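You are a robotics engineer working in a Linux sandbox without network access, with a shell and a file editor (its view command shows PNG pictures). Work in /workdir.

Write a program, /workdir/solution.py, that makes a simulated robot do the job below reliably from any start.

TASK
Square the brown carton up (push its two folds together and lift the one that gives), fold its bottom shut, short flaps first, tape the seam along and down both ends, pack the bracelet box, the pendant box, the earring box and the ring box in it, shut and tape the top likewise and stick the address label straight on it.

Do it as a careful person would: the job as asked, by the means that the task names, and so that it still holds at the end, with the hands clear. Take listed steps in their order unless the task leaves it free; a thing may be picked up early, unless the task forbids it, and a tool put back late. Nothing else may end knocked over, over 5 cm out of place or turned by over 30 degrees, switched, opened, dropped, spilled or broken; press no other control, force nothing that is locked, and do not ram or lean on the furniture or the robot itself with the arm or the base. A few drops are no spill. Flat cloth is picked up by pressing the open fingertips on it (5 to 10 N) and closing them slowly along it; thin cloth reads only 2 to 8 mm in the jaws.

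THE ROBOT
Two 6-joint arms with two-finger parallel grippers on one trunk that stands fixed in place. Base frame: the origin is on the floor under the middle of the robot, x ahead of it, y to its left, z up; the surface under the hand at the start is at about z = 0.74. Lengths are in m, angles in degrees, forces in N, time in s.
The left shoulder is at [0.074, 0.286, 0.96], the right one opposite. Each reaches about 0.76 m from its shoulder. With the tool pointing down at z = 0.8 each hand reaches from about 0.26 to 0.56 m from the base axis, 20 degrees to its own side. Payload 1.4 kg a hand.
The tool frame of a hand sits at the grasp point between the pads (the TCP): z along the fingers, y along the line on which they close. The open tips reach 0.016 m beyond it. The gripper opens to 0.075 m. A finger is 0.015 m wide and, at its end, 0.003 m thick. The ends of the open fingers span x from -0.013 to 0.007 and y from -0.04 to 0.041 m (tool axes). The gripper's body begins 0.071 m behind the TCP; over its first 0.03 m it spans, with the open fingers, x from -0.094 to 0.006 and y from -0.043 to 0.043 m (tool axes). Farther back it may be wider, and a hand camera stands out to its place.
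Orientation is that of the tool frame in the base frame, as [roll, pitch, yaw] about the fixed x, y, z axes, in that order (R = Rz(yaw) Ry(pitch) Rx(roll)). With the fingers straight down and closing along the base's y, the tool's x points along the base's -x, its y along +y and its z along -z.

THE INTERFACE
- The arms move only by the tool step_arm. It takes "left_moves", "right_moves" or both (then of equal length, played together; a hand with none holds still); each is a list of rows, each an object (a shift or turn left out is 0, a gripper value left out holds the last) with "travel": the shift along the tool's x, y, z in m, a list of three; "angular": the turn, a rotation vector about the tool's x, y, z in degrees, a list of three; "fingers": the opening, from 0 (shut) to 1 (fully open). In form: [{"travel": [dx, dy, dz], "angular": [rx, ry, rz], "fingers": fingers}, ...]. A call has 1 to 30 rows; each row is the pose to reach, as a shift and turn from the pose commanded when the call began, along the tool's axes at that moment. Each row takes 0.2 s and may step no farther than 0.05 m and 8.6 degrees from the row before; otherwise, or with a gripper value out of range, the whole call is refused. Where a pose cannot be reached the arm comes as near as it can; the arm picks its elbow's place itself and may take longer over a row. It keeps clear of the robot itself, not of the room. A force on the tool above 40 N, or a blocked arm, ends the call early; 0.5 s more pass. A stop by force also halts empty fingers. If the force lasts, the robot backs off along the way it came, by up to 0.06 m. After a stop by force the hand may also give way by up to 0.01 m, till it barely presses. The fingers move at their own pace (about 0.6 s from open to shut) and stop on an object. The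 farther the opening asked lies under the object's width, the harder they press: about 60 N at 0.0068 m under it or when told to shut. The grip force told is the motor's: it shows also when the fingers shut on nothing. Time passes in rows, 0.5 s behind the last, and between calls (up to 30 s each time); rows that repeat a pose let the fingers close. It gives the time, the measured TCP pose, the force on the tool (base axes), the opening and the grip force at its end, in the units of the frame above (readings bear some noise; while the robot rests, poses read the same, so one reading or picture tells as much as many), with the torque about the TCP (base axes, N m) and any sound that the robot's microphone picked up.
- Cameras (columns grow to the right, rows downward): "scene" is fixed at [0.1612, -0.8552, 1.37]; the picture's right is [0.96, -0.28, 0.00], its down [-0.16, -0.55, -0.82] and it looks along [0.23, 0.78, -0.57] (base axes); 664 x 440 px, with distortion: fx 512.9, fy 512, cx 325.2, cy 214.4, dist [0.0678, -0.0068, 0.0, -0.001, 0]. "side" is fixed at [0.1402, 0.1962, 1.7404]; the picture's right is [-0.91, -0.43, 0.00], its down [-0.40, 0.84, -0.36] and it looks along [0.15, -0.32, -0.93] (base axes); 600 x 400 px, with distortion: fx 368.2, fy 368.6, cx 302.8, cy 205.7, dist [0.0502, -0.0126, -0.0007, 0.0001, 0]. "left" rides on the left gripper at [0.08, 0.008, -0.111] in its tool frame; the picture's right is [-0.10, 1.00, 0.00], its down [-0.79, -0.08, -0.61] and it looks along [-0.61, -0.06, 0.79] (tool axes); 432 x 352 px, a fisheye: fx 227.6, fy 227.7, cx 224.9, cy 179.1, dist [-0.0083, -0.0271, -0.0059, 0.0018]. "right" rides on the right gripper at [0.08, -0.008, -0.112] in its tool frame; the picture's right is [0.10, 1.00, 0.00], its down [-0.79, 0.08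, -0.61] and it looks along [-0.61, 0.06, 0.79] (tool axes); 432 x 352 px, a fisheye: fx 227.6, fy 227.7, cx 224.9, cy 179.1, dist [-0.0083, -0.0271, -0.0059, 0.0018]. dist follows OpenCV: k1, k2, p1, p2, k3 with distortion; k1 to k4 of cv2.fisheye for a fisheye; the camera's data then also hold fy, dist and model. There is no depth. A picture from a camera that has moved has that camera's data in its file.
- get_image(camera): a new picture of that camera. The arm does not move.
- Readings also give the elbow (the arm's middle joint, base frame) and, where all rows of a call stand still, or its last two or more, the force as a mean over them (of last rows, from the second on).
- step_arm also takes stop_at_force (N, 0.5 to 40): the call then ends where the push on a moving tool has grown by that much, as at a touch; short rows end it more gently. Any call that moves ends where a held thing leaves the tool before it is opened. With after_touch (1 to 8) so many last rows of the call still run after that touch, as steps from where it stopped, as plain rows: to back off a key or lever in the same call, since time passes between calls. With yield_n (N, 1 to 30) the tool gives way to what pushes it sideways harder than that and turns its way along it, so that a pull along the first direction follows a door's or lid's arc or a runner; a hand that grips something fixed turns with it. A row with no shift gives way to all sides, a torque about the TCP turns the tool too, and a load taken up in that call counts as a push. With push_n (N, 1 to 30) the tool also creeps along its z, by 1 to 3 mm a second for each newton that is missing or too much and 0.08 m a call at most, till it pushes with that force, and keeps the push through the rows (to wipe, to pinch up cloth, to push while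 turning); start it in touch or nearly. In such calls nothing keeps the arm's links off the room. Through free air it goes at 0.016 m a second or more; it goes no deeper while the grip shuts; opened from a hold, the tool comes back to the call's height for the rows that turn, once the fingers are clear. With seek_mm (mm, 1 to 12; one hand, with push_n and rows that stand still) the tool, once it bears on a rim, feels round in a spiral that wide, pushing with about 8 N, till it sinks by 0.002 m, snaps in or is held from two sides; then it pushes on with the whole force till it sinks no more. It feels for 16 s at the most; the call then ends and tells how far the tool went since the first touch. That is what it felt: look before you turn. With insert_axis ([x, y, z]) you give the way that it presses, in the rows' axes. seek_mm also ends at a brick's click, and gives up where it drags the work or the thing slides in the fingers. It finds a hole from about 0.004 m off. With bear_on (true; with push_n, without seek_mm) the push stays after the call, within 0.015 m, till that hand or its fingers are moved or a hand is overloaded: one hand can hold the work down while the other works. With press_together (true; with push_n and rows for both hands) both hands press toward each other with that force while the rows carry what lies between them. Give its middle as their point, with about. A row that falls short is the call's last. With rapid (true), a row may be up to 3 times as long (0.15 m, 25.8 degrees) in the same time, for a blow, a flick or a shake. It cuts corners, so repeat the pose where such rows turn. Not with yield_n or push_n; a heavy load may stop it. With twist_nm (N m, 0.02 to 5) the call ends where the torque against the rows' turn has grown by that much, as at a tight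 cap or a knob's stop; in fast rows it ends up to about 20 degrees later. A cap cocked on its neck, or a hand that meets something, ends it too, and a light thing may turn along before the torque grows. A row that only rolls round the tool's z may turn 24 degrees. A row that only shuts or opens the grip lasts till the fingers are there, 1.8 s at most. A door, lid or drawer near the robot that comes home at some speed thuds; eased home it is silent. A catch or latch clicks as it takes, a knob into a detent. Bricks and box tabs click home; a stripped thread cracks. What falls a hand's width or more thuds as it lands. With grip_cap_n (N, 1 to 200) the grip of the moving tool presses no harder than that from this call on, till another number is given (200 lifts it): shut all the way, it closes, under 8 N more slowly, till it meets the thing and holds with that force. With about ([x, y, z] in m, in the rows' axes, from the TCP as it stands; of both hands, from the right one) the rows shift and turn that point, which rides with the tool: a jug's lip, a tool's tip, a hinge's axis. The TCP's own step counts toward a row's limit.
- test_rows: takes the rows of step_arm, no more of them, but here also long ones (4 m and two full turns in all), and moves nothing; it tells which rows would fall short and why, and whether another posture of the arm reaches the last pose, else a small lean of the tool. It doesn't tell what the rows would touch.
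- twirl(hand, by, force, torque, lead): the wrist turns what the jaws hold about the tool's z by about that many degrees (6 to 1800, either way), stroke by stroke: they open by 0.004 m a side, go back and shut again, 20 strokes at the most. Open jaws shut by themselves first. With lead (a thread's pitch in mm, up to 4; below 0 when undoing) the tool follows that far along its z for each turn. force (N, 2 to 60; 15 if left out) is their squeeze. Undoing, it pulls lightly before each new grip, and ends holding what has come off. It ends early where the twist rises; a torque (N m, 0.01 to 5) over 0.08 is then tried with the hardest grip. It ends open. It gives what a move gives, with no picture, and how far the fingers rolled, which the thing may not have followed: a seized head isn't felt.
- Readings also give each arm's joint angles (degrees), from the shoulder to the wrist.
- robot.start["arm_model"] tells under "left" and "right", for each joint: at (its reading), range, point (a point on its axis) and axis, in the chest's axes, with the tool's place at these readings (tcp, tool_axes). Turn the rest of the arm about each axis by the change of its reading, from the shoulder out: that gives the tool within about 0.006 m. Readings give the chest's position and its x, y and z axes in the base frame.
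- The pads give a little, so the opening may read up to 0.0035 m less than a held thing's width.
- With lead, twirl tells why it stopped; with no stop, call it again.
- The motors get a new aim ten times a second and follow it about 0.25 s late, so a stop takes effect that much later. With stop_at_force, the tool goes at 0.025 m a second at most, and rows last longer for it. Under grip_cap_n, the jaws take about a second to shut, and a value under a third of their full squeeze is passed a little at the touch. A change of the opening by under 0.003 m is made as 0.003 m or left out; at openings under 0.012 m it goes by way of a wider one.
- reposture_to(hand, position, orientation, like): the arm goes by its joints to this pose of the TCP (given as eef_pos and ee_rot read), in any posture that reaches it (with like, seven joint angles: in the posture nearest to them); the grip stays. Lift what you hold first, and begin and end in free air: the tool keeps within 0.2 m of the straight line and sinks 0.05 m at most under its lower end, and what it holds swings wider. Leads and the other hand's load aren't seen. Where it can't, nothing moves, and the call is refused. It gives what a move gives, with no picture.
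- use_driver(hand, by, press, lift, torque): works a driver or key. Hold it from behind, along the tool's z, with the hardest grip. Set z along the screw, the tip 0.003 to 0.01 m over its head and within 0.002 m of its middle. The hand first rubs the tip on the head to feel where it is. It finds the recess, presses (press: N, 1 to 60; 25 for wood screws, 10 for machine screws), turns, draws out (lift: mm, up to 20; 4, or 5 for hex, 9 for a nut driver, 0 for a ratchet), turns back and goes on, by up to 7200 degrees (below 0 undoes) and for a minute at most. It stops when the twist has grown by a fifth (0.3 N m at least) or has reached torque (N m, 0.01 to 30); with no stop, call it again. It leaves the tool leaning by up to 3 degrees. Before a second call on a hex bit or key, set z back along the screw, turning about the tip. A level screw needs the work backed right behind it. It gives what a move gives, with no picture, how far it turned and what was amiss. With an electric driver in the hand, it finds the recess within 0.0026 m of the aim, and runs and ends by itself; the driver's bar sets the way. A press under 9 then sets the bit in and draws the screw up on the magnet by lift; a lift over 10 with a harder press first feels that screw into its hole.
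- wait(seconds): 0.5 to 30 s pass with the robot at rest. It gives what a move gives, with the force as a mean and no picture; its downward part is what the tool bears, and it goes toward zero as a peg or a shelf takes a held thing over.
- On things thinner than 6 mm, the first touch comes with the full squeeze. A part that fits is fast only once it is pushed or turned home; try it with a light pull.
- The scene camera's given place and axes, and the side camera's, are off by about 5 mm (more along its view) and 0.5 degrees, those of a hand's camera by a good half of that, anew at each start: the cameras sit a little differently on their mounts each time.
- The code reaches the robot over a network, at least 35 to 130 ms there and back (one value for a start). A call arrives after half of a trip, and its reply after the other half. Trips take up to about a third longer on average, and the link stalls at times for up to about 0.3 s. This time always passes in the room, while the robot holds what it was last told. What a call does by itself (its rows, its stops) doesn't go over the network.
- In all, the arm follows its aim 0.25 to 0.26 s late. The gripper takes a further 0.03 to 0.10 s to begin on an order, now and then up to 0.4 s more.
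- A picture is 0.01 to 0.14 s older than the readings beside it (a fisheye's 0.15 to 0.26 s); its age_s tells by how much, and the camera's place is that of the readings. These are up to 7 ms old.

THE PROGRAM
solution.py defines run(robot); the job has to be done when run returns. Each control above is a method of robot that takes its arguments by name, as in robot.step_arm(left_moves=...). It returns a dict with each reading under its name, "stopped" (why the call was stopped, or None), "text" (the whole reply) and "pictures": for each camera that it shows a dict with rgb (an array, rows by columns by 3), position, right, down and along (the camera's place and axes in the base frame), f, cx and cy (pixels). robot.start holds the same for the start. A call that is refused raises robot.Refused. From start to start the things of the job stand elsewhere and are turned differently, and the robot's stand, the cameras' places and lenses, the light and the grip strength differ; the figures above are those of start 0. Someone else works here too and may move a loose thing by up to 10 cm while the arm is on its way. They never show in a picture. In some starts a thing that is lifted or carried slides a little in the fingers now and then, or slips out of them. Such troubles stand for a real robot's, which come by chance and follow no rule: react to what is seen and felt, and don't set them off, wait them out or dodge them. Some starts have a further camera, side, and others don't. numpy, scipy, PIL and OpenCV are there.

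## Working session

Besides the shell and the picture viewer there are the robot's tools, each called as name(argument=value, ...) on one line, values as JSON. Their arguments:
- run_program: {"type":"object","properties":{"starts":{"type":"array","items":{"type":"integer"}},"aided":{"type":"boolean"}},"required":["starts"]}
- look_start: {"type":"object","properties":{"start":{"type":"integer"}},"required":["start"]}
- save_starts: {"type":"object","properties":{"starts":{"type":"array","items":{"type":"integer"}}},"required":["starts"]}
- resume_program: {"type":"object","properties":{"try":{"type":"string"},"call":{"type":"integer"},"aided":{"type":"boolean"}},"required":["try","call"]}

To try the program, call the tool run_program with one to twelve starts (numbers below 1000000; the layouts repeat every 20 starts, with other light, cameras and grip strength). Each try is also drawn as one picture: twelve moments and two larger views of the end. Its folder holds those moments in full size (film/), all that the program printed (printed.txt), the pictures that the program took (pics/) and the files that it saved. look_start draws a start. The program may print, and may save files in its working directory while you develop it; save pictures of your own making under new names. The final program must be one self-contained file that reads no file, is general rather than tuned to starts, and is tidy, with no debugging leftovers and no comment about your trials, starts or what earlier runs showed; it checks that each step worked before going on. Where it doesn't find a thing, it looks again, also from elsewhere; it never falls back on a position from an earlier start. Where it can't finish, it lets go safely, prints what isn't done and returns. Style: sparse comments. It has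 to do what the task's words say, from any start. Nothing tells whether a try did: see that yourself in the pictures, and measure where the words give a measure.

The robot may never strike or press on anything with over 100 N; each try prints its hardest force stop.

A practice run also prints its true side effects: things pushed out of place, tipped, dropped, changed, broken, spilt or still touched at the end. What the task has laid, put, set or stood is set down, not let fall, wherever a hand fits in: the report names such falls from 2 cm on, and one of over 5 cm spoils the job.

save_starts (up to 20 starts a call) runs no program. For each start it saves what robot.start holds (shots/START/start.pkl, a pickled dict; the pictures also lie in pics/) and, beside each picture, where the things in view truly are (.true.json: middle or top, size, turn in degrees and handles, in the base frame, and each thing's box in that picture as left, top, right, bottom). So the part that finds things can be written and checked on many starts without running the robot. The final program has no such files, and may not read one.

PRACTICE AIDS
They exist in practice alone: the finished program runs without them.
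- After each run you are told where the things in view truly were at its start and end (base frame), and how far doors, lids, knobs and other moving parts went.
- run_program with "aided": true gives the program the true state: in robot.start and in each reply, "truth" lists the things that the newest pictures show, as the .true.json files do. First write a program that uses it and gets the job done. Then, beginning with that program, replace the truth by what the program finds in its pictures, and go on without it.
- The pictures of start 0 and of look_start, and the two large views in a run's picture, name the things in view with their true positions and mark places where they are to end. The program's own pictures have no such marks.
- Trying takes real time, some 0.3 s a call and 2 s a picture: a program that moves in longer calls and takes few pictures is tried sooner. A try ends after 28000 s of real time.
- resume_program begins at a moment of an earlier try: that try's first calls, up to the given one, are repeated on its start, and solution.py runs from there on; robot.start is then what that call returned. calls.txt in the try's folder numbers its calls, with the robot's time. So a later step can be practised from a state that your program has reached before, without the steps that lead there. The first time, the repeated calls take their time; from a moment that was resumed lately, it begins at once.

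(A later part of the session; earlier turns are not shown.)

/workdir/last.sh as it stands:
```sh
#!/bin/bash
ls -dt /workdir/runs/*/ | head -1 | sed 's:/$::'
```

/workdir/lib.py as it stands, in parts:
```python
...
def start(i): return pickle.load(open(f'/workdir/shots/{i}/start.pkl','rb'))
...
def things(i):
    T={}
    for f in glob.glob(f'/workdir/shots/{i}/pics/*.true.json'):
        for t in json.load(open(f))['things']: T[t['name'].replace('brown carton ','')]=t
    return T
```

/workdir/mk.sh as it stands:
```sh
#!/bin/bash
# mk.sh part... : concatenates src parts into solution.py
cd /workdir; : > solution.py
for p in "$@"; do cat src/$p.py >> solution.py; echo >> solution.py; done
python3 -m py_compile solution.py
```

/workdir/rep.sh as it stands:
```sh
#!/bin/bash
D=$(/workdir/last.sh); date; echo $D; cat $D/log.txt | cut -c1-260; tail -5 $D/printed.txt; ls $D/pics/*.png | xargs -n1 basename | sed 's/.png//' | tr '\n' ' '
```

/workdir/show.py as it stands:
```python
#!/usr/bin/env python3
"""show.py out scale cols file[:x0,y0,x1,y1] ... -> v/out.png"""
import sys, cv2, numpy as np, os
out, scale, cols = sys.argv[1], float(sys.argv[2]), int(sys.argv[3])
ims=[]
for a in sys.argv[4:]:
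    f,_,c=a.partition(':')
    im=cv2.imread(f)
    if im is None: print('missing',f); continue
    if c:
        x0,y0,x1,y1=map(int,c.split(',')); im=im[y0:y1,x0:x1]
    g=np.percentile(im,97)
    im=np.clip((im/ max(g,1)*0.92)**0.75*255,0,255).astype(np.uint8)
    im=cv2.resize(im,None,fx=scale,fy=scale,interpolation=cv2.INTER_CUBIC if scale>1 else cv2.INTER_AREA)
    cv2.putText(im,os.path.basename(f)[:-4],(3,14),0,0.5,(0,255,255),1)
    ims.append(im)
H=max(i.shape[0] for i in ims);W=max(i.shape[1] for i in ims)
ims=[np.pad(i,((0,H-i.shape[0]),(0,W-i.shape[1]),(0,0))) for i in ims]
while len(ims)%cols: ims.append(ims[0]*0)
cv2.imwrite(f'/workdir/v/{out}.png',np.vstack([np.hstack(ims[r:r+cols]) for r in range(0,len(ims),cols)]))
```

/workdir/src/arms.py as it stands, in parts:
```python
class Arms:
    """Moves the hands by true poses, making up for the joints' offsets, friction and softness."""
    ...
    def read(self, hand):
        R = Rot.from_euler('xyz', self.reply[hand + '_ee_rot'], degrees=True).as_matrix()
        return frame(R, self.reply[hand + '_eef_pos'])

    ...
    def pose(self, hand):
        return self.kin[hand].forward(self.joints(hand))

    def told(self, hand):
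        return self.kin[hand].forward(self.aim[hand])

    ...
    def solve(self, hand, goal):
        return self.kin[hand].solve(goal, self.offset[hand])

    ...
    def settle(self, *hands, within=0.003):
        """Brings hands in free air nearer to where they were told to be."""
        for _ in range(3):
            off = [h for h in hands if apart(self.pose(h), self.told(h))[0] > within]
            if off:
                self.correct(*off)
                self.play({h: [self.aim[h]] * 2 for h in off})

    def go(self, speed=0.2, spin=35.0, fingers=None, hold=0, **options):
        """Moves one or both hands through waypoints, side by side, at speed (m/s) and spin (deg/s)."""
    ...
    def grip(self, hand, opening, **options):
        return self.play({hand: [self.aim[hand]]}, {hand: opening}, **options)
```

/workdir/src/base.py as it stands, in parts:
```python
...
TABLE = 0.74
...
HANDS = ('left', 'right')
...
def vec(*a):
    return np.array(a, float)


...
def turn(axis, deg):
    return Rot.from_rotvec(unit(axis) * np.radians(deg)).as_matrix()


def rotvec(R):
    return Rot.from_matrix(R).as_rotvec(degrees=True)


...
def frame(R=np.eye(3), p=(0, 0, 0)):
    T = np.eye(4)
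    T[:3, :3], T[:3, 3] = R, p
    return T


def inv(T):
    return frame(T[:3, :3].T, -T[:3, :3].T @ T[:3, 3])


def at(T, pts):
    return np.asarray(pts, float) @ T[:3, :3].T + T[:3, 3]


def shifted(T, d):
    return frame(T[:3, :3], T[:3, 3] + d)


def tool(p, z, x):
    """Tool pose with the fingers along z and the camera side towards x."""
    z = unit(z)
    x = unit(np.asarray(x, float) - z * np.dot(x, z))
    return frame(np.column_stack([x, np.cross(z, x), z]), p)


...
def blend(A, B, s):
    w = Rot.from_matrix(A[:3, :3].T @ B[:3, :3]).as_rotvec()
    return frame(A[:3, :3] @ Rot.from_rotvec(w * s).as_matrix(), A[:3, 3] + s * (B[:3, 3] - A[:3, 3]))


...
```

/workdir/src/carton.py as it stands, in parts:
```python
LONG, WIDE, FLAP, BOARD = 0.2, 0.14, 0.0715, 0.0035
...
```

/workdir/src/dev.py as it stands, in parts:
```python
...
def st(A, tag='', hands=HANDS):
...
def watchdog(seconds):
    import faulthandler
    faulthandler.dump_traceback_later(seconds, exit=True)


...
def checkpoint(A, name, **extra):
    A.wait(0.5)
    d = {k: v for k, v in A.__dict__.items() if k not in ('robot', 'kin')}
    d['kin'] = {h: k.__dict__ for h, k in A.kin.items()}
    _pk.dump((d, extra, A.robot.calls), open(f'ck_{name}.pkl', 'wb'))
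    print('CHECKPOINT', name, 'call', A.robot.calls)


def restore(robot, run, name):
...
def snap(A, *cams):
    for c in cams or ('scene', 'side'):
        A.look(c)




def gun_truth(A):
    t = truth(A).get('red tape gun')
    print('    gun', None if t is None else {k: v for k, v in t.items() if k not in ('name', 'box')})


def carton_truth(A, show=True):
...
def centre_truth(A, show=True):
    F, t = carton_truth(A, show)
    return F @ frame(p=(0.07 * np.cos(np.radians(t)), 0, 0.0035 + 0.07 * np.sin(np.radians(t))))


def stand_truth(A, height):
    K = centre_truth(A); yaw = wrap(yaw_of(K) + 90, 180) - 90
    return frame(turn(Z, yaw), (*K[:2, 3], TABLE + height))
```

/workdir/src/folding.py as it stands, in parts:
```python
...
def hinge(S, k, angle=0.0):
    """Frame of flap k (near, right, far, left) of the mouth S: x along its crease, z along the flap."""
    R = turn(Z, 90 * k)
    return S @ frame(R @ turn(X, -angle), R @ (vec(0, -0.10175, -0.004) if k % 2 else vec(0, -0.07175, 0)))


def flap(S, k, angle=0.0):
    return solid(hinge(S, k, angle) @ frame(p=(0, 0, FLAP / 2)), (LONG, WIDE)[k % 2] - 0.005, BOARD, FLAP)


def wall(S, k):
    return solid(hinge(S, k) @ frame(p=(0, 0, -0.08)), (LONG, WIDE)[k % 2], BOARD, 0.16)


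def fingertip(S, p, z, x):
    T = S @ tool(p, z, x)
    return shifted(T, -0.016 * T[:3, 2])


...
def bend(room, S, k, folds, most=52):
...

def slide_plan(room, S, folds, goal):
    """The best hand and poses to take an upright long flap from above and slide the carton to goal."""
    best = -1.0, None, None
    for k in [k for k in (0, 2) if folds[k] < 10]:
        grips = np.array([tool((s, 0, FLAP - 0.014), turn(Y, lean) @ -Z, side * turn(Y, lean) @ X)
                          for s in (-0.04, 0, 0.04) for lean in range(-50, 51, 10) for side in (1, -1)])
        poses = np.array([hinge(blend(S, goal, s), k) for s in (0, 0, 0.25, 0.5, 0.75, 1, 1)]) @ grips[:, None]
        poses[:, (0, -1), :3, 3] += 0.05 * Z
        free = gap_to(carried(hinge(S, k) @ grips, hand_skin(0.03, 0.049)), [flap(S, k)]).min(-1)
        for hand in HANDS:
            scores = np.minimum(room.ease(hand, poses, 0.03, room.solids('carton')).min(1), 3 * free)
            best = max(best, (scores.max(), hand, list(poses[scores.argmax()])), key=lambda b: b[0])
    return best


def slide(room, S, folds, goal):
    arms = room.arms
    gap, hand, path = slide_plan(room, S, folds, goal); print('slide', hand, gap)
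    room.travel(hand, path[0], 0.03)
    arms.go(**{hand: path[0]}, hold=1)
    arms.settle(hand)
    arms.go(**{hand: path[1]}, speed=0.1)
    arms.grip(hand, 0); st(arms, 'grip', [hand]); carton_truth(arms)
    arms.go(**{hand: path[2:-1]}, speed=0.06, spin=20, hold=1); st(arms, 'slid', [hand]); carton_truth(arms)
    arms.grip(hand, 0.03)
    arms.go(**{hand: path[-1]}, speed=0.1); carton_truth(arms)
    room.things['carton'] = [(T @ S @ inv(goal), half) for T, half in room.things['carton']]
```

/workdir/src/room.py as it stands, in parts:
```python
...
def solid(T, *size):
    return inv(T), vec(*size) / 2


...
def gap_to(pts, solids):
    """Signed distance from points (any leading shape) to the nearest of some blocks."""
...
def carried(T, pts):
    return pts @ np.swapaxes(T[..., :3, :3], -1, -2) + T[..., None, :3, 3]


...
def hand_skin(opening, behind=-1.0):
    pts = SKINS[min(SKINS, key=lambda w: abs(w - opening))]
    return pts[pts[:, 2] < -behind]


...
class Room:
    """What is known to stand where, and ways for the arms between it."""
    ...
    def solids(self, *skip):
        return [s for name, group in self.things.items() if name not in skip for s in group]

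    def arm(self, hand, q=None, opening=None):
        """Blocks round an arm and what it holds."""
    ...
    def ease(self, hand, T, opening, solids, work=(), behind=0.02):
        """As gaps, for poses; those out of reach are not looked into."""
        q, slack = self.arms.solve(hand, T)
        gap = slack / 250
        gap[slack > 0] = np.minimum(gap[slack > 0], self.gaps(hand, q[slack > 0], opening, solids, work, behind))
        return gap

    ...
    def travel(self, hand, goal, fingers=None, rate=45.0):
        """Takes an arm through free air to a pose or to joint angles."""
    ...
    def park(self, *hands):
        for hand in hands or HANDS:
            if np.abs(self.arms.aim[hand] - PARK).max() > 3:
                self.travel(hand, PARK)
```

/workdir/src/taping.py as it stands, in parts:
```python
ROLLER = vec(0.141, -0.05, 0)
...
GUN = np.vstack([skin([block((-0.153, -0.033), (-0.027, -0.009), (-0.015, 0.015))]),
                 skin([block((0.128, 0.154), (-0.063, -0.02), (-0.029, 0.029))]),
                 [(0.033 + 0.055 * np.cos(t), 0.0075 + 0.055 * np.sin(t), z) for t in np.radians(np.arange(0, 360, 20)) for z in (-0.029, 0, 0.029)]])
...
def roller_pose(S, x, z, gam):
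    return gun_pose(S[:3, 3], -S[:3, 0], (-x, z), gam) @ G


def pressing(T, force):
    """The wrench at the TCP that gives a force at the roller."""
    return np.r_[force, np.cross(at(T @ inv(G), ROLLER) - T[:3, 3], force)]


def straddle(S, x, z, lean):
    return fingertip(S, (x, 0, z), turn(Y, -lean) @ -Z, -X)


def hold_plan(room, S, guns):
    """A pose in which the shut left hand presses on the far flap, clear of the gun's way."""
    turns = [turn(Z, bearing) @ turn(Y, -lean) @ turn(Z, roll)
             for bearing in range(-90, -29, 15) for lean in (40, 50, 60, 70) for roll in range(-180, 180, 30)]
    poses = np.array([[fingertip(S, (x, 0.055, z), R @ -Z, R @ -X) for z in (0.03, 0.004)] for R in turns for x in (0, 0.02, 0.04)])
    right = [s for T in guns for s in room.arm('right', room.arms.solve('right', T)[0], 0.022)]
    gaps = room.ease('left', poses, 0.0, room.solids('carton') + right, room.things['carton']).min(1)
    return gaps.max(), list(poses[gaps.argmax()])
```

resume_program(try="056_start17", call=237, aided=true)

```text
start 17: the program ran to its end; ended at 424 s after 21 calls; force stops 0; side effects: parcel gun is still touched; picture: runs/057_start17/film.png
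truly, at the start (base frame, m): brown carton middle [0.468, -0.131, 0.742], turned -91.0 degrees; bracelet box middle [0.666, -0.05, 0.753], turned 44.0 degrees; brown carton inside top [0.426, -0.131, 0.813], turned -91.0 degrees; pendant box middle [0.543, 0.116, 0.755], turned 130.0 degrees; earring box middle [0.398, 0.126, 0.754], turned -22.0 degrees; ring box middle [0.356, 0.236, 0.759], turned -83.0 degrees; address label middle [0.639, 0.101, 0.815], turned -88.0 degrees; brown carton front bottom flap middle [0.384, -0.13, 0.742], turned to 0.0 degrees (shut 90.0, open 0.0); brown carton left bottom flap middle [0.389, -0.1, 0.748], turned to 0.0 degrees (shut 90.0, open 0.0); brown carton back bottom flap middle [0.382, -0.27, 0.751], turned to 0.0 degrees (shut 90.0, open 0.0); care box middle [0.475, 0.455, 0.755], turned -90.0 degrees; brown carton left wall middle [0.469, -0.101, 0.748], turned to 2.0 degrees (shut 90.0, open 0.0); brown carton right bottom flap middle [0.386, -0.3, 0.744], turned to -0.0 degrees (shut 90.0, open 0.0); brown carton back wall middle [0.466, -0.271, 0.751], turned to 178.0 degrees (shut 90.0, open 0.0); brown carton right wall middle [0.466, -0.302, 0.744], turned to 2.0 degrees (shut 90.0, open 0.0); brown carton left top flap middle [0.549, -0.103, 0.748], turned to 0.0 degrees (shut 90.0, open 0.0)
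truly, at the end (base frame, m): brown carton middle [0.361, -0.232, 0.859], turned -60.0 degrees; bracelet box middle [0.666, -0.05, 0.753], turned 44.0 degrees; brown carton inside top [0.423, -0.196, 0.901], turned -60.0 degrees; pendant box middle [0.543, 0.116, 0.755], turned 130.0 degrees; earring box middle [0.398, 0.126, 0.754], turned -22.0 degrees; ring box middle [0.356, 0.236, 0.759], turned -83.0 degrees; address label middle [0.639, 0.101, 0.815], turned -88.0 degrees; red tape gun middle [0.551, -0.43, 1.053], turned 122.0 degrees; brown carton left wall middle [0.373, -0.11, 0.859], turned to 87.9 degrees (shut 90.0, open 0.0); brown carton left bottom flap middle [0.39, -0.141, 0.903], turned to 90.0 degrees (shut 90.0, open 0.0); brown carton right bottom flap middle [0.459, -0.254, 0.903], turned to 90.0 degrees (shut 90.0, open 0.0); brown carton left top flap middle [0.373, -0.11, 0.779], turned to -0.0 degrees (shut 90.0, open 0.0); brown carton right wall middle [0.476, -0.286, 0.859], turned to 87.9 degrees (shut 90.0, open 0.0); brown carton back bottom flap middle [0.457, -0.182, 0.907], turned to 90.1 degrees (shut 90.0, open 0.0); brown carton front bottom flap middle [0.392, -0.214, 0.907], turned to 90.3 degrees (shut 90.0, open 0.0); brown carton back wall middle [0.488, -0.164, 0.859], turned to 92.1 degrees (shut 90.0, open 0.0)
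truly, parts that move: brown carton front bottom flap turns from 90 (shut) to 0 (open) degrees: 0 at the start, 0 to 90.3 on the way, 90.3 at the end; brown carton left bottom flap turns from 90 (shut) to 0 (open) degrees: 0 at the start, 0 to 90.2 on the way, 90 at the end; brown carton back bottom flap turns from 90 (shut) to 0 (open) degrees: 0 at the start, 0 to 90.4 on the way, 90.1 at the end; brown carton left wall turns from 90 (shut) to 0 (open) degrees: 2 at the start, 2 to 87.9 on the way, 87.9 at the end; brown carton right bottom flap turns from 90 (shut) to 0 (open) degrees: -0 at the start, -0 to 90.3 on the way, 90 at the end; brown carton back wall turns from 90 (shut) to 0 (open) degrees: 178 at the start, 92.1 to 178 on the way, 92.1 at the end; brown carton right wall turns from 90 (shut) to 0 (open) degrees: 2 at the start, 2 to 87.9 on the way, 87.9 at the end; brown carton left top flap turns from 90 (shut) to 0 (open) degrees: 0 at the start, 0 to 0 on the way, -0 at the end
```

```bash
cd /workdir; ./rep.sh | grep -v route | cut -c1-170; D=$(./last.sh); ./show.py a 1 3 $(ls $D/pics/*_right.png | tail -4) $(ls $D/pics/*_left.png | tail -1) $(ls $D/pics/*_side.png | tail -1):150,30,582,382
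```

```text
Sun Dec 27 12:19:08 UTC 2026
/workdir/runs/057_start17
in -0.092 -0.048 -137 roller [-92.6   2.6 -51.2] off [-2.  6.  1.] F [-7.  4. -5.] carton [ 21.  -2. -48.] [ 0. -0.  2.]
in -0.084 -0.052 -137 roller [-83.8   3.2 -53.2] off [-2.  7.  2.] F [-9.  5. -4.] carton [ 29.  -2. -48.] [-0. -0.  2.]
tilt -0.086 -0.052 -128 roller [-82.    4.9 -49.6] off [-2.  7.  3.] F [-7.  6. -3.] carton [ 30.  -2. -48.] [ 0. -0.  2.]
tilt -0.086 -0.052 -120 roller [-83.5   4.  -50.6] off [-4.  7.  2.] F [-6.  6. -3.] carton [ 33.  -2. -49.] [0. 0. 2.]
tilt -0.086 -0.052 -112 roller [-84.2   3.3 -50.9] off [-5.  7.  1.] F [-4.  6. -2.] carton [ 39.  -3. -48.] [-0. -0.  1.]
tilt -0.086 -0.052 -104 roller [-83.9   1.5 -53. ] off [-5.  7.  1.] F [-4.  5. -2.] carton [ 54.  -3. -48.] [ 0. -0.  1.]
tilt -0.086 -0.052 -96 roller [-87.1   4.3 -50.2] off [-6.  8.  1.] F [-3.  7. -1.] carton [ 64.  -3. -48.] [-0. -0.  1.]
away -0.09 -0.06 -100 roller [-96.2   2.9 -60.2] off [-6.  8.  0.] F [ 1. -1.  0.] carton [ 64.  -3. -48.] [-0. -0.  1.]
   TEXT 249 heard: snap
away -0.11 -0.06 -100 roller [-108.3   -0.4  -67. ] off [-3.  9.  0.] F [ 4. -6. -8.] carton [ 64.  -3. -48.] [-0. -0.  1.]
away -0.13 -0.05 -100 roller [-131.8    8.8  -49.8] off [-4. 11.  3.] F [ 5. -6. -8.] carton [ 64.  -3. -48.] [-0. -0.  1.]
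away -0.16 -0.02 -100 roller [-161.4    6.6  -18.4] off [-3.  9.  3.] F [  6.  -5. -10.] carton [ 64.  -3. -48.] [-0. -0.  1.]
    carton c[ 0.435 -0.191  0.859] rpy[-90.1  -0.  -58.8] skew 88 bot[90.3, 90.0, 90.1, 90.0] top[nan, nan, nan, -0.0] n8 err0.4
CHECKPOINT cut call 258
288_right 291_right 298_right 303_right 305_scene 306_side 308_left 
```

View /workdir/v/a.png

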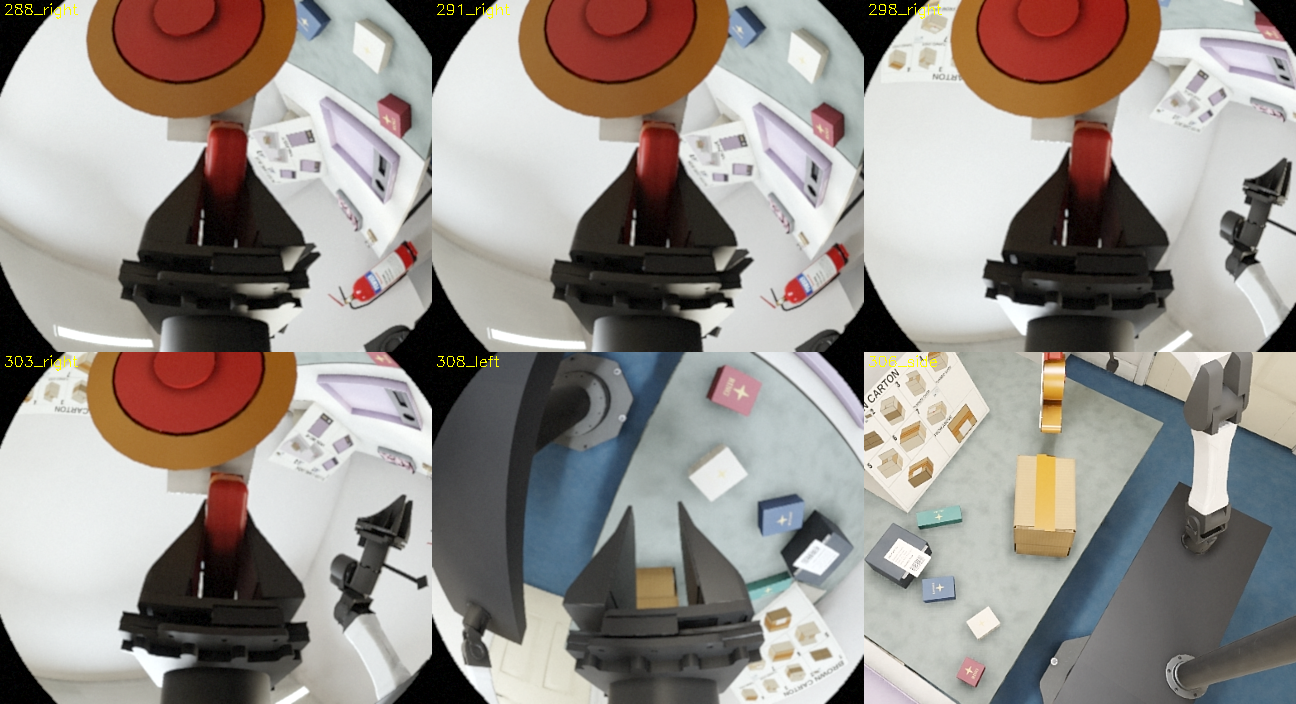

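```bash
cd /workdir; python3 - <<'E'
s=open('src/folding.py').read()
a=s.index("def slide_plan"); b=s.index("def slide(")
s=s[:a]+'''def slide_plan(room, S, folds, goal):
    """The best hand and poses to take a long flap by its edge and slide the carton to goal; with the room that they leave."""
    best = -1.0, None, None
    grips = np.array([tool((s, 0, FLAP - 0.014), turn(Y, lean) @ -Z, side * turn(Y, lean) @ X)
                      for s in np.linspace(-0.08, 0.08, 5) for lean in range(-70, 71, 10) for side in (1, -1)])
    for k in (0, 2):
        card = [flap(S, j, folds[j]) for j in range(4) if j != k] + [wall(S, j) for j in range(4)]
        held = hinge(S, k, folds[k]) @ grips
        free = np.minimum(gap_to(carried(held, hand_skin(0.03, 0.049)), [flap(S, k, folds[k])]).min(-1),
                          gap_to(carried(held, hand_skin(0.03)), card).min(-1))
        poses = np.array([hinge(blend(S, goal, s), k, folds[k]) @ frame(p=Z * 0.05 * (i in (0, 6)))
                          for i, s in enumerate((0, 0, 0.25, 0.5, 0.75, 1, 1))]) @ grips[free > 0.003, None]
        for hand in HANDS if len(poses) else ():
            scores = np.minimum(room.ease(hand, poses, 0.03, room.solids('carton')).min(1), 2 * free[free > 0.003])
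            best = max(best, (scores.max(), hand, list(poses[scores.argmax()])), key=lambda b: b[0])
    return best


'''+s[b:]
open('src/folding.py','w').write(s)
E
cat > t.py <<'E'
exec(open('lib.py').read())
for p in ('turning','folding','taping'): exec(open(f'src/{p}.py').read())
print=lambda *a:None
class R0: start=start(0)
A=Arms(R0); room=Room(A)
for h in (0.1675,0.0995):
  for xy in ((0.34,-0.14),(0.38,-0.14),(0.42,-0.14)):
    for t,yaw in (((0.35,-0.18),-42),((0.38,-0.18),-42),((0.38,-0.22),-40)):
        S=frame(turn(Z,-92),(*xy,TABLE+h)); r=slide_plan(room,S,[41,88,41,88],frame(turn(Z,yaw),(*t,TABLE+h)))
        g=inv(S)@r[2][1]
        P(h,xy,t,yaw,round(r[0]*1000),r[1],np.round(g[:3,3],3),np.round(g[:3,2],2),np.round(g[:3,0],2))
E
time python3 t.py
```

```text
0.1675 (0.34, -0.14) (0.35, -0.18) -42 11 left [-0.08   0.034  0.043] [ 0.64  0.5  -0.58] [-0.77  0.42 -0.49]
0.1675 (0.34, -0.14) (0.38, -0.18) -42 11 left [-0.08   0.034  0.043] [ 0.64  0.5  -0.58] [-0.77  0.42 -0.49]
0.1675 (0.34, -0.14) (0.38, -0.22) -40 10 left [-0.08   0.034  0.043] [ 0.94  0.22 -0.26] [-0.34  0.62 -0.71]
0.1675 (0.38, -0.14) (0.35, -0.18) -42 11 left [-0.08   0.034  0.043] [ 0.64  0.5  -0.58] [-0.77  0.42 -0.49]
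0.1675 (0.38, -0.14) (0.38, -0.18) -42 11 left [-0.08   0.034  0.043] [ 0.64  0.5  -0.58] [-0.77  0.42 -0.49]
0.1675 (0.38, -0.14) (0.38, -0.22) -40 10 left [-0.08   0.034  0.043] [ 0.94  0.22 -0.26] [-0.34  0.62 -0.71]
0.1675 (0.42, -0.14) (0.35, -0.18) -42 11 left [-0.08   0.034  0.043] [ 0.64  0.5  -0.58] [-0.77  0.42 -0.49]
0.1675 (0.42, -0.14) (0.38, -0.18) -42 11 left [-0.08   0.034  0.043] [ 0.64  0.5  -0.58] [-0.77  0.42 -0.49]
0.1675 (0.42, -0.14) (0.38, -0.22) -40 10 left [-0.08   0.034  0.043] [ 0.94  0.22 -0.26] [-0.34  0.62 -0.71]
0.0995 (0.34, -0.14) (0.35, -0.18) -42 16 right [0.08  0.034 0.043] [-0.64  0.5  -0.58] [-0.77 -0.42  0.49]
0.0995 (0.34, -0.14) (0.38, -0.18) -42 11 left [-0.08  -0.034  0.043] [ 0.64 -0.5  -0.58] [-0.77 -0.42 -0.49]
0.0995 (0.34, -0.14) (0.38, -0.22) -40 11 left [-0.08  -0.034  0.043] [ 0.64 -0.5  -0.58] [-0.77 -0.42 -0.49]
0.0995 (0.38, -0.14) (0.35, -0.18) -42 16 right [0.08  0.034 0.043] [-0.64  0.5  -0.58] [-0.77 -0.42  0.49]
0.0995 (0.38, -0.14) (0.38, -0.18) -42 11 left [-0.08   0.034  0.043] [ 0.64  0.5  -0.58] [-0.77  0.42 -0.49]
0.0995 (0.38, -0.14) (0.38, -0.22) -40 11 left [-0.08   0.034  0.043] [ 0.64  0.5  -0.58] [-0.77  0.42 -0.49]
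0.0995 (0.42, -0.14) (0.35, -0.18) -42 16 right [0.08  0.034 0.043] [-0.64  0.5  -0.58] [-0.77 -0.42  0.49]
0.0995 (0.42, -0.14) (0.38, -0.18) -42 11 left [-0.08   0.034  0.043] [ 0.64  0.5  -0.58] [-0.77  0.42 -0.49]
0.0995 (0.42, -0.14) (0.38, -0.22) -40 11 left [-0.08   0.034  0.043] [ 0.64  0.5  -0.58] [-0.77  0.42 -0.49]
real	0m1.515s
user	0m1.535s
sys	0m0.112s
```

```bash
cd /workdir; python3 - <<'E'
s=open('src/taping.py').read()
a=s.index("def hold_plan")
s=s[:a]+'''def hold_plan(room, S):
    """Poses in which the shut left hand comes to press on the far flap, clear of the gun's way; with the room left."""
    turns = [turn(Z, bearing) @ turn(Y, -lean) @ turn(Z, roll)
             for bearing in range(-90, -44, 15) for lean in (50, 60, 70, 80) for roll in range(-180, 180, 30)]
    poses = np.array([[fingertip(S, (x, 0.056, z), R @ -Z, R @ -X) for z in (0.03, 0.007)] for R in turns for x in (0, 0.025)])
    guns = [roller_pose(S, *p) for p in ((0.06, 0.014, -85), (0, 0.014, -102), (-0.05, 0.014, -118), (-0.116, 0, -135), (-0.116, -0.055, -115))]
    right = [s for T in guns for s in room.arm('right', room.arms.solve('right', T)[0], 0.022)]
    gaps = room.ease('left', poses, 0.0, room.solids('carton') + right, room.things['carton'], 0.03).min(1)
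    return gaps.max(), list(poses[gaps.argmax()])


class Stroke:
    """Guides the gun's roller in short steps round the mouth S, making up for what it lags."""

    def __init__(self, arms, S):
        self.arms, self.S, self.lead, self.aside = arms, S, np.zeros(3), 0.004

    def roller(self):
        return at(inv(self.S) @ self.arms.pose('right') @ inv(G), ROLLER)

    def step(self, x, z, tilt, force, free, speed=0.03, hold=0):
        """Force (along, up) is pressed with; free tells in which of the two the roller is steered."""
        T = shifted(roller_pose(self.S, x, z, tilt), self.S[:3, :3] @ (self.lead + self.aside * Y))
        push = pressing(T, self.S[:3, :3] @ vec(force[0], 0, force[1]))
        self.arms.go(right=T, speed=speed, spin=20, hold=hold, push=dict(right=push))
        miss = vec(x, self.aside, z) - self.roller()
        self.lead = np.clip(self.lead + 0.45 * miss * (free[0], 1, free[1]), -0.025, 0.025)
        K = inv(self.S) @ centre_truth(self.arms, False); print('  ', round(x, 3), round(z, 3), round(tilt), 'miss', np.round(miss * 1000), 'lead', np.round(self.lead * 1000), 'carton', np.round(K[:3, 3] * 1000), np.round(rotvec(K[:3, :3] @ turn(X, 90))))
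        return self.arms.reply['text']


def shut_long_flaps(room, S):
    """Brings the left fingers down astride both half-bent flaps and presses them shut."""
    arms = room.arms
    room.travel('left', straddle(S, -0.035, 0.095, 35), 0.075)
    arms.go(left=straddle(S, -0.035, 0.08, 35), hold=1)
    arms.settle('left')
    for z, opening, force in ((0.04, 0.075, 0), (0.025, 0.05, 5), (0.002, 0.03, 10), (0.002, 0.03, 20)):
        arms.go(left=straddle(S, -0.035, z, 35), speed=0.05, hold=1, fingers=opening, push=dict(left=-Z * force)); st(arms, 'press', ['left']); carton_truth(arms)


def tape_start(room, S):
    arms, stroke = room.arms, Stroke(room.arms, S)
    stroke.step(0.135, -0.055, -65, (0, 0), (0, 0), 0.06, 2)
    arms.settle('right')
    stroke.lead[:] = 0
    stroke.step(0.116, -0.055, -65, (-8, 0), (0, 0), hold=3)
    for z in (-0.045, -0.035, -0.025, -0.014, -0.003):
        stroke.step(0.116, z, -65, (-8, 0), (0, 0.6))
    for x, z, tilt, force in ((0.116, 0.002, -65, (-3, 0)), (0.114, 0.012, -68, (-2, 0)), (0.095, 0.014, -72, (-2, -2)), (0.085, 0.014, -76, (-3, -7))):
        stroke.step(x, z, tilt, force, (0, 0), 0.02)
    stroke.lead[2] = 0
    for x in (0.072, 0.06):
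        stroke.step(x, 0.014, -85 + 300 * (x - 0.06), (-3, -12), (1, 0), 0.02)
    return stroke


def tape_end(room, stroke):
    for x in np.arange(0.05, -0.096, -0.01):
        stroke.step(x, 0.014, np.interp(x, (-0.09, 0.06), (-132, -85)), (-3, -12), (1, 0))
    stroke.step(-0.101, 0.014, -133, (-3, -6), (1, 0), 0.02)
    stroke.step(-0.112, 0.011, -134, (-2, -2), (1, 0), 0.02)
    stroke.step(-0.118, 0.0, -135, (0, -2), (1, 1), 0.02)
    stroke.lead[0] = 0
    for z in (-0.008, -0.016, -0.024, -0.032, -0.04, -0.048, -0.056):
        stroke.step(-0.116, z, -137, (7, -2), (0, 1), 0.02)
    for tilt in (-128, -120, -113):
        stroke.step(-0.118, -0.056, tilt, (7, 0), (0, 1), 0.02)
    stroke.step(-0.12, -0.064, -113, (7, -3), (0, 1), 0.02)
    for x, z in ((-0.13, -0.064), (-0.15, -0.064), (-0.17, -0.05), (-0.19, -0.02)):
        stroke.step(x, z, -115, (0, 0), (0, 1))
'''
open('src/taping.py','w').write(s)
E
cat > src/x.py <<'E'
def shut_hull(S,h,up=0.0): return [solid(S@frame(p=(0,0,(up-h)/2)),0.207,0.147,h+up)]
def run(robot):
    watchdog(900)
    A,e=restore(robot,'042_start17','short'); snap(A,'side'); room=Room(A); H=0.1675
    def see(up):
        snap(A,'side'); S=stand_truth(A,H); room.things['carton']=shut_hull(S,H,up); return S
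    slide(room,see(0.072),[0,90,0,90],frame(turn(Z,-92),(0.40,-0.14,TABLE+H))); room.park()
    bend(room,see(0.072),2,[0,90,0,90],80); room.park()
    bend(room,see(0.072),0,[0,90,41,90],80); room.park()
    slide(room,see(0.056),[41,90,41,90],frame(turn(Z,-40),(0.38,-0.17,TABLE+H))); room.park()
    S=see(0.056)
    checkpoint(A,'long',S=S)
    gun=A.M@frame(turn(Z,21),(0.509,-0.485,0.769))
    gun=gun@frame(p=(-0.05,-0.018,0))@frame(turn(Z,10))@frame(p=(0.05,0.018,0))
    T=gun@G; above=shifted(T,-T[:3,2]*0.1)
    room.travel('right',shifted(above,Z*0.04),0.06)
    A.go(right=[above,shifted(T,-T[:3,2]*0.02)],speed=0.1,hold=1); A.settle('right'); A.go(right=T,speed=0.04,hold=1); st(A,'at')
    A.grip('right',0); st(A,'grip'); gun_truth(A); print('gun from hand',A.pose('right')@inv(G))
    A.load['right']=(6.5,at(inv(G),(0.03,0,0))); room.held['right']=at(inv(G),GUN)
    A.go(right=shifted(T,Z*0.12),speed=0.08,hold=1); st(A,'lift')
    room.travel('right',roller_pose(S,0.16,-0.03,-68),rate=25); st(A,'up')
    shut_long_flaps(room,S); S=see(0)
    checkpoint(A,'ready',S=S)
    stroke=tape_start(room,S)
    A.go(left=A.told('left'),hold=1,push=dict(left=0*Z))
    A.go(left=shifted(A.told('left'),0.05*Z),speed=0.08); carton_truth(A)
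    gap,hold=hold_plan(room,S); print('hold',gap,(inv(S)@hold[1])[:3])
    room.travel('left',hold[0],0.0); A.settle('left')
    A.go(left=hold[1],speed=0.04,hold=1); A.go(left=hold[1],hold=2,push=dict(left=-20*Z)); st(A,'held'); snap(A); carton_truth(A)
    checkpoint(A,'top',S=S,lead=stroke.lead)
    tape_end(room,stroke); snap(A)
    checkpoint(A,'cut',S=S)
E
./mk.sh base arms vision survey room carton turning folding taping dev x
```

```text
(no output)
```

resume_program(try="042_start17", call=148, aided=true)

```text
start 17: the program crashed; ended at 420 s after 92 calls; force stops 0; side effects: parcel gun is still touched; picture: runs/058_start17/film.png
truly, at the start (base frame, m): brown carton middle [0.468, -0.131, 0.742], turned -91.0 degrees; bracelet box middle [0.666, -0.05, 0.753], turned 44.0 degrees; brown carton inside top [0.426, -0.131, 0.813], turned -91.0 degrees; pendant box middle [0.543, 0.116, 0.755], turned 130.0 degrees; earring box middle [0.398, 0.126, 0.754], turned -22.0 degrees; ring box middle [0.356, 0.236, 0.759], turned -83.0 degrees; address label middle [0.639, 0.101, 0.815], turned -88.0 degrees; brown carton front bottom flap middle [0.384, -0.13, 0.742], turned to 0.0 degrees (shut 90.0, open 0.0); brown carton left bottom flap middle [0.389, -0.1, 0.748], turned to 0.0 degrees (shut 90.0, open 0.0); brown carton back bottom flap middle [0.382, -0.27, 0.751], turned to 0.0 degrees (shut 90.0, open 0.0); care box middle [0.475, 0.455, 0.755], turned -90.0 degrees; brown carton left wall middle [0.469, -0.101, 0.748], turned to 2.0 degrees (shut 90.0, open 0.0); brown carton right bottom flap middle [0.386, -0.3, 0.744], turned to -0.0 degrees (shut 90.0, open 0.0); brown carton back wall middle [0.466, -0.271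, 0.751], turned to 178.0 degrees (shut 90.0, open 0.0); brown carton right wall middle [0.466, -0.302, 0.744], turned to 2.0 degrees (shut 90.0, open 0.0); brown carton left top flap middle [0.549, -0.103, 0.748], turned to 0.0 degrees (shut 90.0, open 0.0)
truly, at the end (base frame, m): brown carton middle [0.331, -0.189, 0.859], turned -53.0 degrees; bracelet box middle [0.666, -0.05, 0.753], turned 44.0 degrees; brown carton inside top [0.388, -0.145, 0.901], turned -53.0 degrees; pendant box middle [0.543, 0.116, 0.755], turned 130.0 degrees; earring box middle [0.398, 0.126, 0.754], turned -22.0 degrees; ring box middle [0.356, 0.236, 0.759], turned -83.0 degrees; address label middle [0.639, 0.101, 0.815], turned -88.0 degrees; brown carton back bottom flap middle [0.421, -0.128, 0.907], turned to 90.3 degrees (shut 90.0, open 0.0); red tape gun middle [0.466, -0.239, 1.053], turned 129.0 degrees; brown carton back wall middle [0.449, -0.107, 0.859], turned to 92.6 degrees (shut 90.0, open 0.0); brown carton right bottom flap middle [0.431, -0.2, 0.903], turned to 90.1 degrees (shut 90.0, open 0.0); brown carton front bottom flap middle [0.359, -0.167, 0.907], turned to 90.3 degrees (shut 90.0, open 0.0); brown carton left bottom flap middle [0.349, -0.096, 0.903], turned to 90.1 degrees (shut 90.0, open 0.0); brown carton right wall middle [0.452, -0.229, 0.859], turned to 87.4 degrees (shut 90.0, open 0.0); brown carton left wall middle [0.328, -0.067, 0.859], turned to 87.4 degrees (shut 90.0, open 0.0); brown carton back top flap middle [0.448, -0.108, 0.775], turned to 2.8 degrees (shut 90.0, open 0.0)
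truly, parts that move: brown carton front bottom flap turns from 90 (shut) to 0 (open) degrees: 0 at the start, -0.5 to 90.3 on the way, 90.3 at the end; brown carton left bottom flap turns from 90 (shut) to 0 (open) degrees: 0 at the start, 0 to 90.2 on the way, 90.1 at the end; brown carton back bottom flap turns from 90 (shut) to 0 (open) degrees: 0 at the start, -0.6 to 90.4 on the way, 90.3 at the end; brown carton left wall turns from 90 (shut) to 0 (open) degrees: 2 at the start, 2 to 88.9 on the way, 87.4 at the end; brown carton right bottom flap turns from 90 (shut) to 0 (open) degrees: -0 at the start, -0 to 90.1 on the way, 90.1 at the end; brown carton back wall turns from 90 (shut) to 0 (open) degrees: 178 at the start, 91.1 to 178 on the way, 92.6 at the end; brown carton right wall turns from 90 (shut) to 0 (open) degrees: 2 at the start, 2 to 88.7 on the way, 87.4 at the end; brown carton left top flap turns from 90 (shut) to 0 (open) degrees: 0 at the start, 0 to 0 on the way, -0 at the end
Traceback (most recent call last):
  File "solution.py", line 1231, in run
    room.travel('left',hold[0],0.0); A.settle('left')
    ~~~~~~~~~~~^^^^^^^^^^^^^^^^^^^^
  File "solution.py", line 719, in travel
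    raise Failed(f'the {hand} arm was stopped on its way: {stop}')
<run_path>.Failed: the left arm was stopped on its way: left hand out of reach, approached as far as the arm can
```

```bash
cd /workdir; ./rep.sh | grep -v '\] bend\|\] in\|\] grip' | sed 's/top\[.*//; s/stop=None//' | cut -c1-150
```

```text
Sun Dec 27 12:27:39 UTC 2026
/workdir/runs/058_start17
    carton c[ 0.409 -0.143  0.859] rpy[-90.   -0.1 -59.5] skew 87 bot[-0.4, 89.5, -0.6, 86.8] 
slide left 0.05829710835966403
   route left 3 7 -0.003 [0.032 0.015]
    carton c[ 0.405 -0.147  0.86 ] rpy[-90.3  -0.2 -59.7] skew 88 bot[-0.5, 89.5, -0.6, 86.8] 
[267.3] slid  | l p[ 0.334 -0.055  0.958] lag[ 3  3 -7] 1.9d F[-8  6 -4] w2.6
    carton c[ 0.4   -0.135  0.861] rpy[-90.7   0.6 -91.7] skew 87 bot[-0.4, 89.5, -0.6, 86.8] 
    carton c[ 0.399 -0.135  0.859] rpy[-90.   -0.1 -91.8] skew 87 bot[-0.5, 89.5, -0.6, 86.7] 
   route left 3 5 -0.003 [0.015 0.032]
    carton c[ 0.398 -0.135  0.859] rpy[-90.    0.  -91.7] skew 87 bot[-0.5, 89.5, -0.6, nan] 
bend 2 left 0.017904867322780495
   route left 3 5 -0.003 [0.032 0.026]
    carton c[ 0.39  -0.133  0.859] rpy[-89.8  -0.  -92.7] skew 87 bot[-0.5, 89.5, -0.0, 86.7] 
    carton c[ 0.39  -0.131  0.859] rpy[-90.   -0.1 -92.7] skew 88 bot[-0.5, 89.5, 18.8, 86.7] 
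    carton c[ 0.389 -0.132  0.859] rpy[-90.    0.  -93.2] skew 88 bot[-0.5, 89.5, 39.8, 86.7] 
    carton c[ 0.39  -0.132  0.859] rpy[-90.   -0.1 -93.4] skew 89 bot[-0.5, 89.5, 61.1, 87.1] 
    carton c[ 0.389 -0.131  0.859] rpy[-90.   -0.1 -93.3] skew 89 bot[-0.5, 89.4, 81.4, 88.9] 
    carton c[ 0.391 -0.133  0.859] rpy[-90.    0.3 -93.8] skew 88 bot[-0.5, 89.4, 44.8, 86.9] 
    carton c[ 0.391 -0.132  0.859] rpy[-90.   -0.1 -93.8] skew 88 bot[-0.5, 89.4, 40.2, 86.8] 
   route left 3 5 -0.003 [-0.016  0.032]
    carton c[ 0.391 -0.132  0.859] rpy[-90.1  -0.1 -93.9] skew 88 bot[-0.5, 89.4, 40.2, nan] 
bend 0 left 0.015739744411679368
   route left 3 5 -0.003 [0.032 0.026]
    carton c[ 0.384 -0.134  0.86 ] rpy[-90.2  -0.2 -94.6] skew 88 bot[-0.3, 89.4, 40.1, 86.8] 
    carton c[ 0.387 -0.135  0.859] rpy[-90.1  -0.  -96.2] skew 89 bot[17.1, 89.4, 40.1, 86.8] 
    carton c[ 0.388 -0.135  0.859] rpy[-89.9  -0.2 -96.1] skew 89 bot[36.3, 89.4, 40.1, 86.8] 
    carton c[ 0.389 -0.134  0.859] rpy[-90.1  -0.1 -95.7] skew 88 bot[56.6, 89.4, 40.1, 88.4] 
    carton c[ 0.391 -0.133  0.859] rpy[-90.1  -0.  -95.1] skew 87 bot[78.0, 89.4, 40.1, 89.3] 
    carton c[ 0.394 -0.132  0.859] rpy[-90.   -0.  -94.4] skew 88 bot[43.5, 89.4, 40.1, 88.3] 
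    carton c[ 0.394 -0.132  0.859] rpy[-90.   -0.1 -94.4] skew 88 bot[38.4, 89.4, 40.1, 88.0] 
   route left 3 5 -0.003 [-0.016  0.032]
    carton c[ 0.394 -0.132  0.859] rpy[-90.1  -0.1 -94.4] skew 88 bot[38.4, 89.4, 40.1, nan] 
slide left 0.011200551084334829
   route left 3 7 -0.003 [ 0.032 -0.   ]
    carton c[ 0.391 -0.132  0.859] rpy[-90.   -0.1 -94.6] skew 88 bot[38.2, 89.4, 41.2, 88.1] 
[350.2] slid  | l p[ 0.348 -0.093  0.954] lag[8 0 3] 1.5d F[ 0 11  0] w2.6
    carton c[ 0.386 -0.17   0.86 ] rpy[-89.8  -0.9 -39.9] skew 88 bot[38.2, 89.4, 42.1, 88.1] 
    carton c[ 0.386 -0.172  0.859] rpy[-90.1  -0.  -38.3] skew 88 bot[36.6, 89.3, 40.1, 88.1] 
   route left 3 5 -0.003 [-0.     0.032]
    carton c[ 0.397 -0.142  0.859] rpy[-90.1  -0.  -52. ] skew 88 bot[36.6, 89.3, 35.4, 88.1] 
CHECKPOINT long call 205
   route right 2 1 -0.008 [0.032 0.032]
[366.6] at  | l p[0.307 0.388 1.   ] lag[ 1 -1  4] 1.4d F[6 1 2] w29.7 | r p[ 0.486 -0.517  0.768] lag[ 1 -2  1] 0.4d F[ 0 -1  3] w59.7
    gun {'centre': [0.507, -0.482, 0.769], 'size': [0.307, 0.125, 0.058], 'yaw': 30.0, 'tilt': 0, 'foot_top_z': [0.74, 0.798], 'handles': [[0.434, -0.
gun from hand [[ 0.8549 -0.5187 -0.0146  0.5221]
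 [ 0.5188  0.8549  0.0037 -0.4771]
 [ 0.0105 -0.0107  0.9999  0.7704]
 [ 0.      0.      0.      1.    ]]
[370.2] lift  | l p[0.307 0.388 1.001] lag[ 1 -1  4] 1.4d F[5 1 2] w29.7 | r p[ 0.487 -0.513  0.886] lag[ 2  1 -1] 0.9d F[ 0  0 -9] w21.8
   route right 3 19 -0.001 [0.021 0.032]
[377.8] up  | l p[0.307 0.388 1.   ] lag[ 1 -1  4] 1.4d F[4 1 1] w29.7 | r p[ 0.56  -0.348  1.048] lag[-1  1  5] 1.2d F[ 0 -1 -1] w21.8
   route left 3 5 -0.002 [0.032 0.032]
[388.6] press  | l p[ 0.373 -0.109  0.967] lag[1 1 7] 0.7d F[ 7 -7  4] w74.9
    carton c[ 0.397 -0.142  0.859] rpy[-89.8  -0.1 -52.1] skew 88 bot[42.7, 89.3, 43.0, 88.3] 
[389.8] press  | l p[ 0.371 -0.115  0.952] lag[ 0 -5  6] 1.6d F[0 0 9] w50.2
    carton c[ 0.397 -0.142  0.859] rpy[-90.   -0.1 -52. ] skew 88 bot[59.6, 89.3, 66.6, 88.8] 
[391.2] press  | l p[ 0.373 -0.116  0.928] lag[ 2 -6  5] 1.7d F[ 0  0 14] w29.7
    carton c[ 0.397 -0.143  0.859] rpy[-89.9  -0.1 -51.9] skew 87 bot[90.3, 90.0, 90.3, 90.1] 
[392.2] press  | l p[ 0.372 -0.116  0.925] lag[ 1 -6  2] 1.9d F[-2  0 22] w29.7
    carton c[ 0.397 -0.143  0.859] rpy[-90.   -0.  -51.9] skew 87 bot[90.3, 90.0, 90.3, 90.1] 
    carton c[ 0.397 -0.143  0.859] rpy[-90.   -0.  -51.9] skew 87 bot[90.3, 90.0, 90.3, 90.1] 
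CHECKPOINT ready call 224
   0.135 -0.055 -65 miss [ 5.  3. -1.] lead [0. 1. 0.] carton [ -0.   0. -48.] [-0. -0.  0.]
   0.116 -0.055 -65 miss [ 3. -2. -4.] lead [ 0. -1.  0.] carton [ -0.   1. -49.] [-0.  0.  0.]
   TEXT 227 heard: rip
   0.116 -0.045 -65 miss [ 4. -2. -2.] lead [ 0. -2. -0.] carton [ -0.   1. -49.] [-0. -0. -0.]
   TEXT 228 heard: rip
   0.116 -0.035 -65 miss [ 6. -3. -0.] lead [ 0. -3. -1.] carton [ -0.   1. -49.] [ 0. -0. -0.]
   0.116 -0.025 -65 miss [ 6. -1. -0.] lead [ 0. -4. -1.] carton [ -0.   1. -49.] [-0. -0. -0.]
   TEXT 230 heard: rip
   0.116 -0.014 -65 miss [ 6. -1.  0.] lead [ 0. -4. -1.] carton [ -0.   1. -49.] [-0. -0.  0.]
   0.116 -0.003 -65 miss [ 6. -1. -1.] lead [ 0. -4. -1.] carton [ -0.   1. -49.] [-0. -0.  0.]
   0.116 0.002 -65 miss [ 9.  4. -3.] lead [ 0. -2. -1.] carton [ -0.   2. -48.] [ 0. -0.  0.]
   0.114 0.012 -68 miss [20.  5. -8.] lead [ 0.  0. -1.] carton [  0.   2. -48.] [ 0. -0.  0.]
   0.095 0.014 -72 miss [18.  7.  1.] lead [ 0.  3. -1.] carton [ -0.   2. -48.] [ 0. -0.  0.]
   0.085 0.014 -76 miss [24.  5.  3.] lead [ 0.  6. -1.] carton [  0.   2. -48.] [-0. -0.  0.]
   TEXT 236 heard: rip
   0.072 0.014 -81 miss [22.  0.  5.] lead [10.  6.  0.] carton [  0.   2. -48.] [-0. -0.  0.]
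   0.06 0.014 -85 miss [11. -1.  5.] lead [15.  5.  0.] carton [  0.   2. -48.] [-0. -0.  0.]
    carton c[ 0.399 -0.141  0.859] rpy[-90.   -0.  -51.9] skew 87 bot[90.3, 90.1, 90.3, 90.2] 
hold -0.00755231198246511 [[-0.7066 -0.5082  0.4924  0.0171]
 [-0.5082 -0.1198 -0.8529  0.0696]
 [ 0.4924 -0.8529 -0.1736  0.0098]]
   route left 3 23 -0.003 [0.032 0.009]
   TEXT 240 left hand out of reach, approached as far as the arm can: row 19 (row 19: the arm is stretched; short by 0.033 m and 8.0 degrees)
    room.travel('left',hold[0],0.0); A.settle('left')
    ~~~~~~~~~~~^^^^^^^^^^^^^^^^^^^^
  File "solution.py", line 719, in travel
    raise Failed(f'the {hand} arm was stopped on its way: {stop}')
<run_path>.Failed: the left arm was stopped on its way: left hand out of reach, approached as far as the arm can
188_side 189_side 201_side 218_side 220_side 236_side 238_side 249_side 270_side 
```

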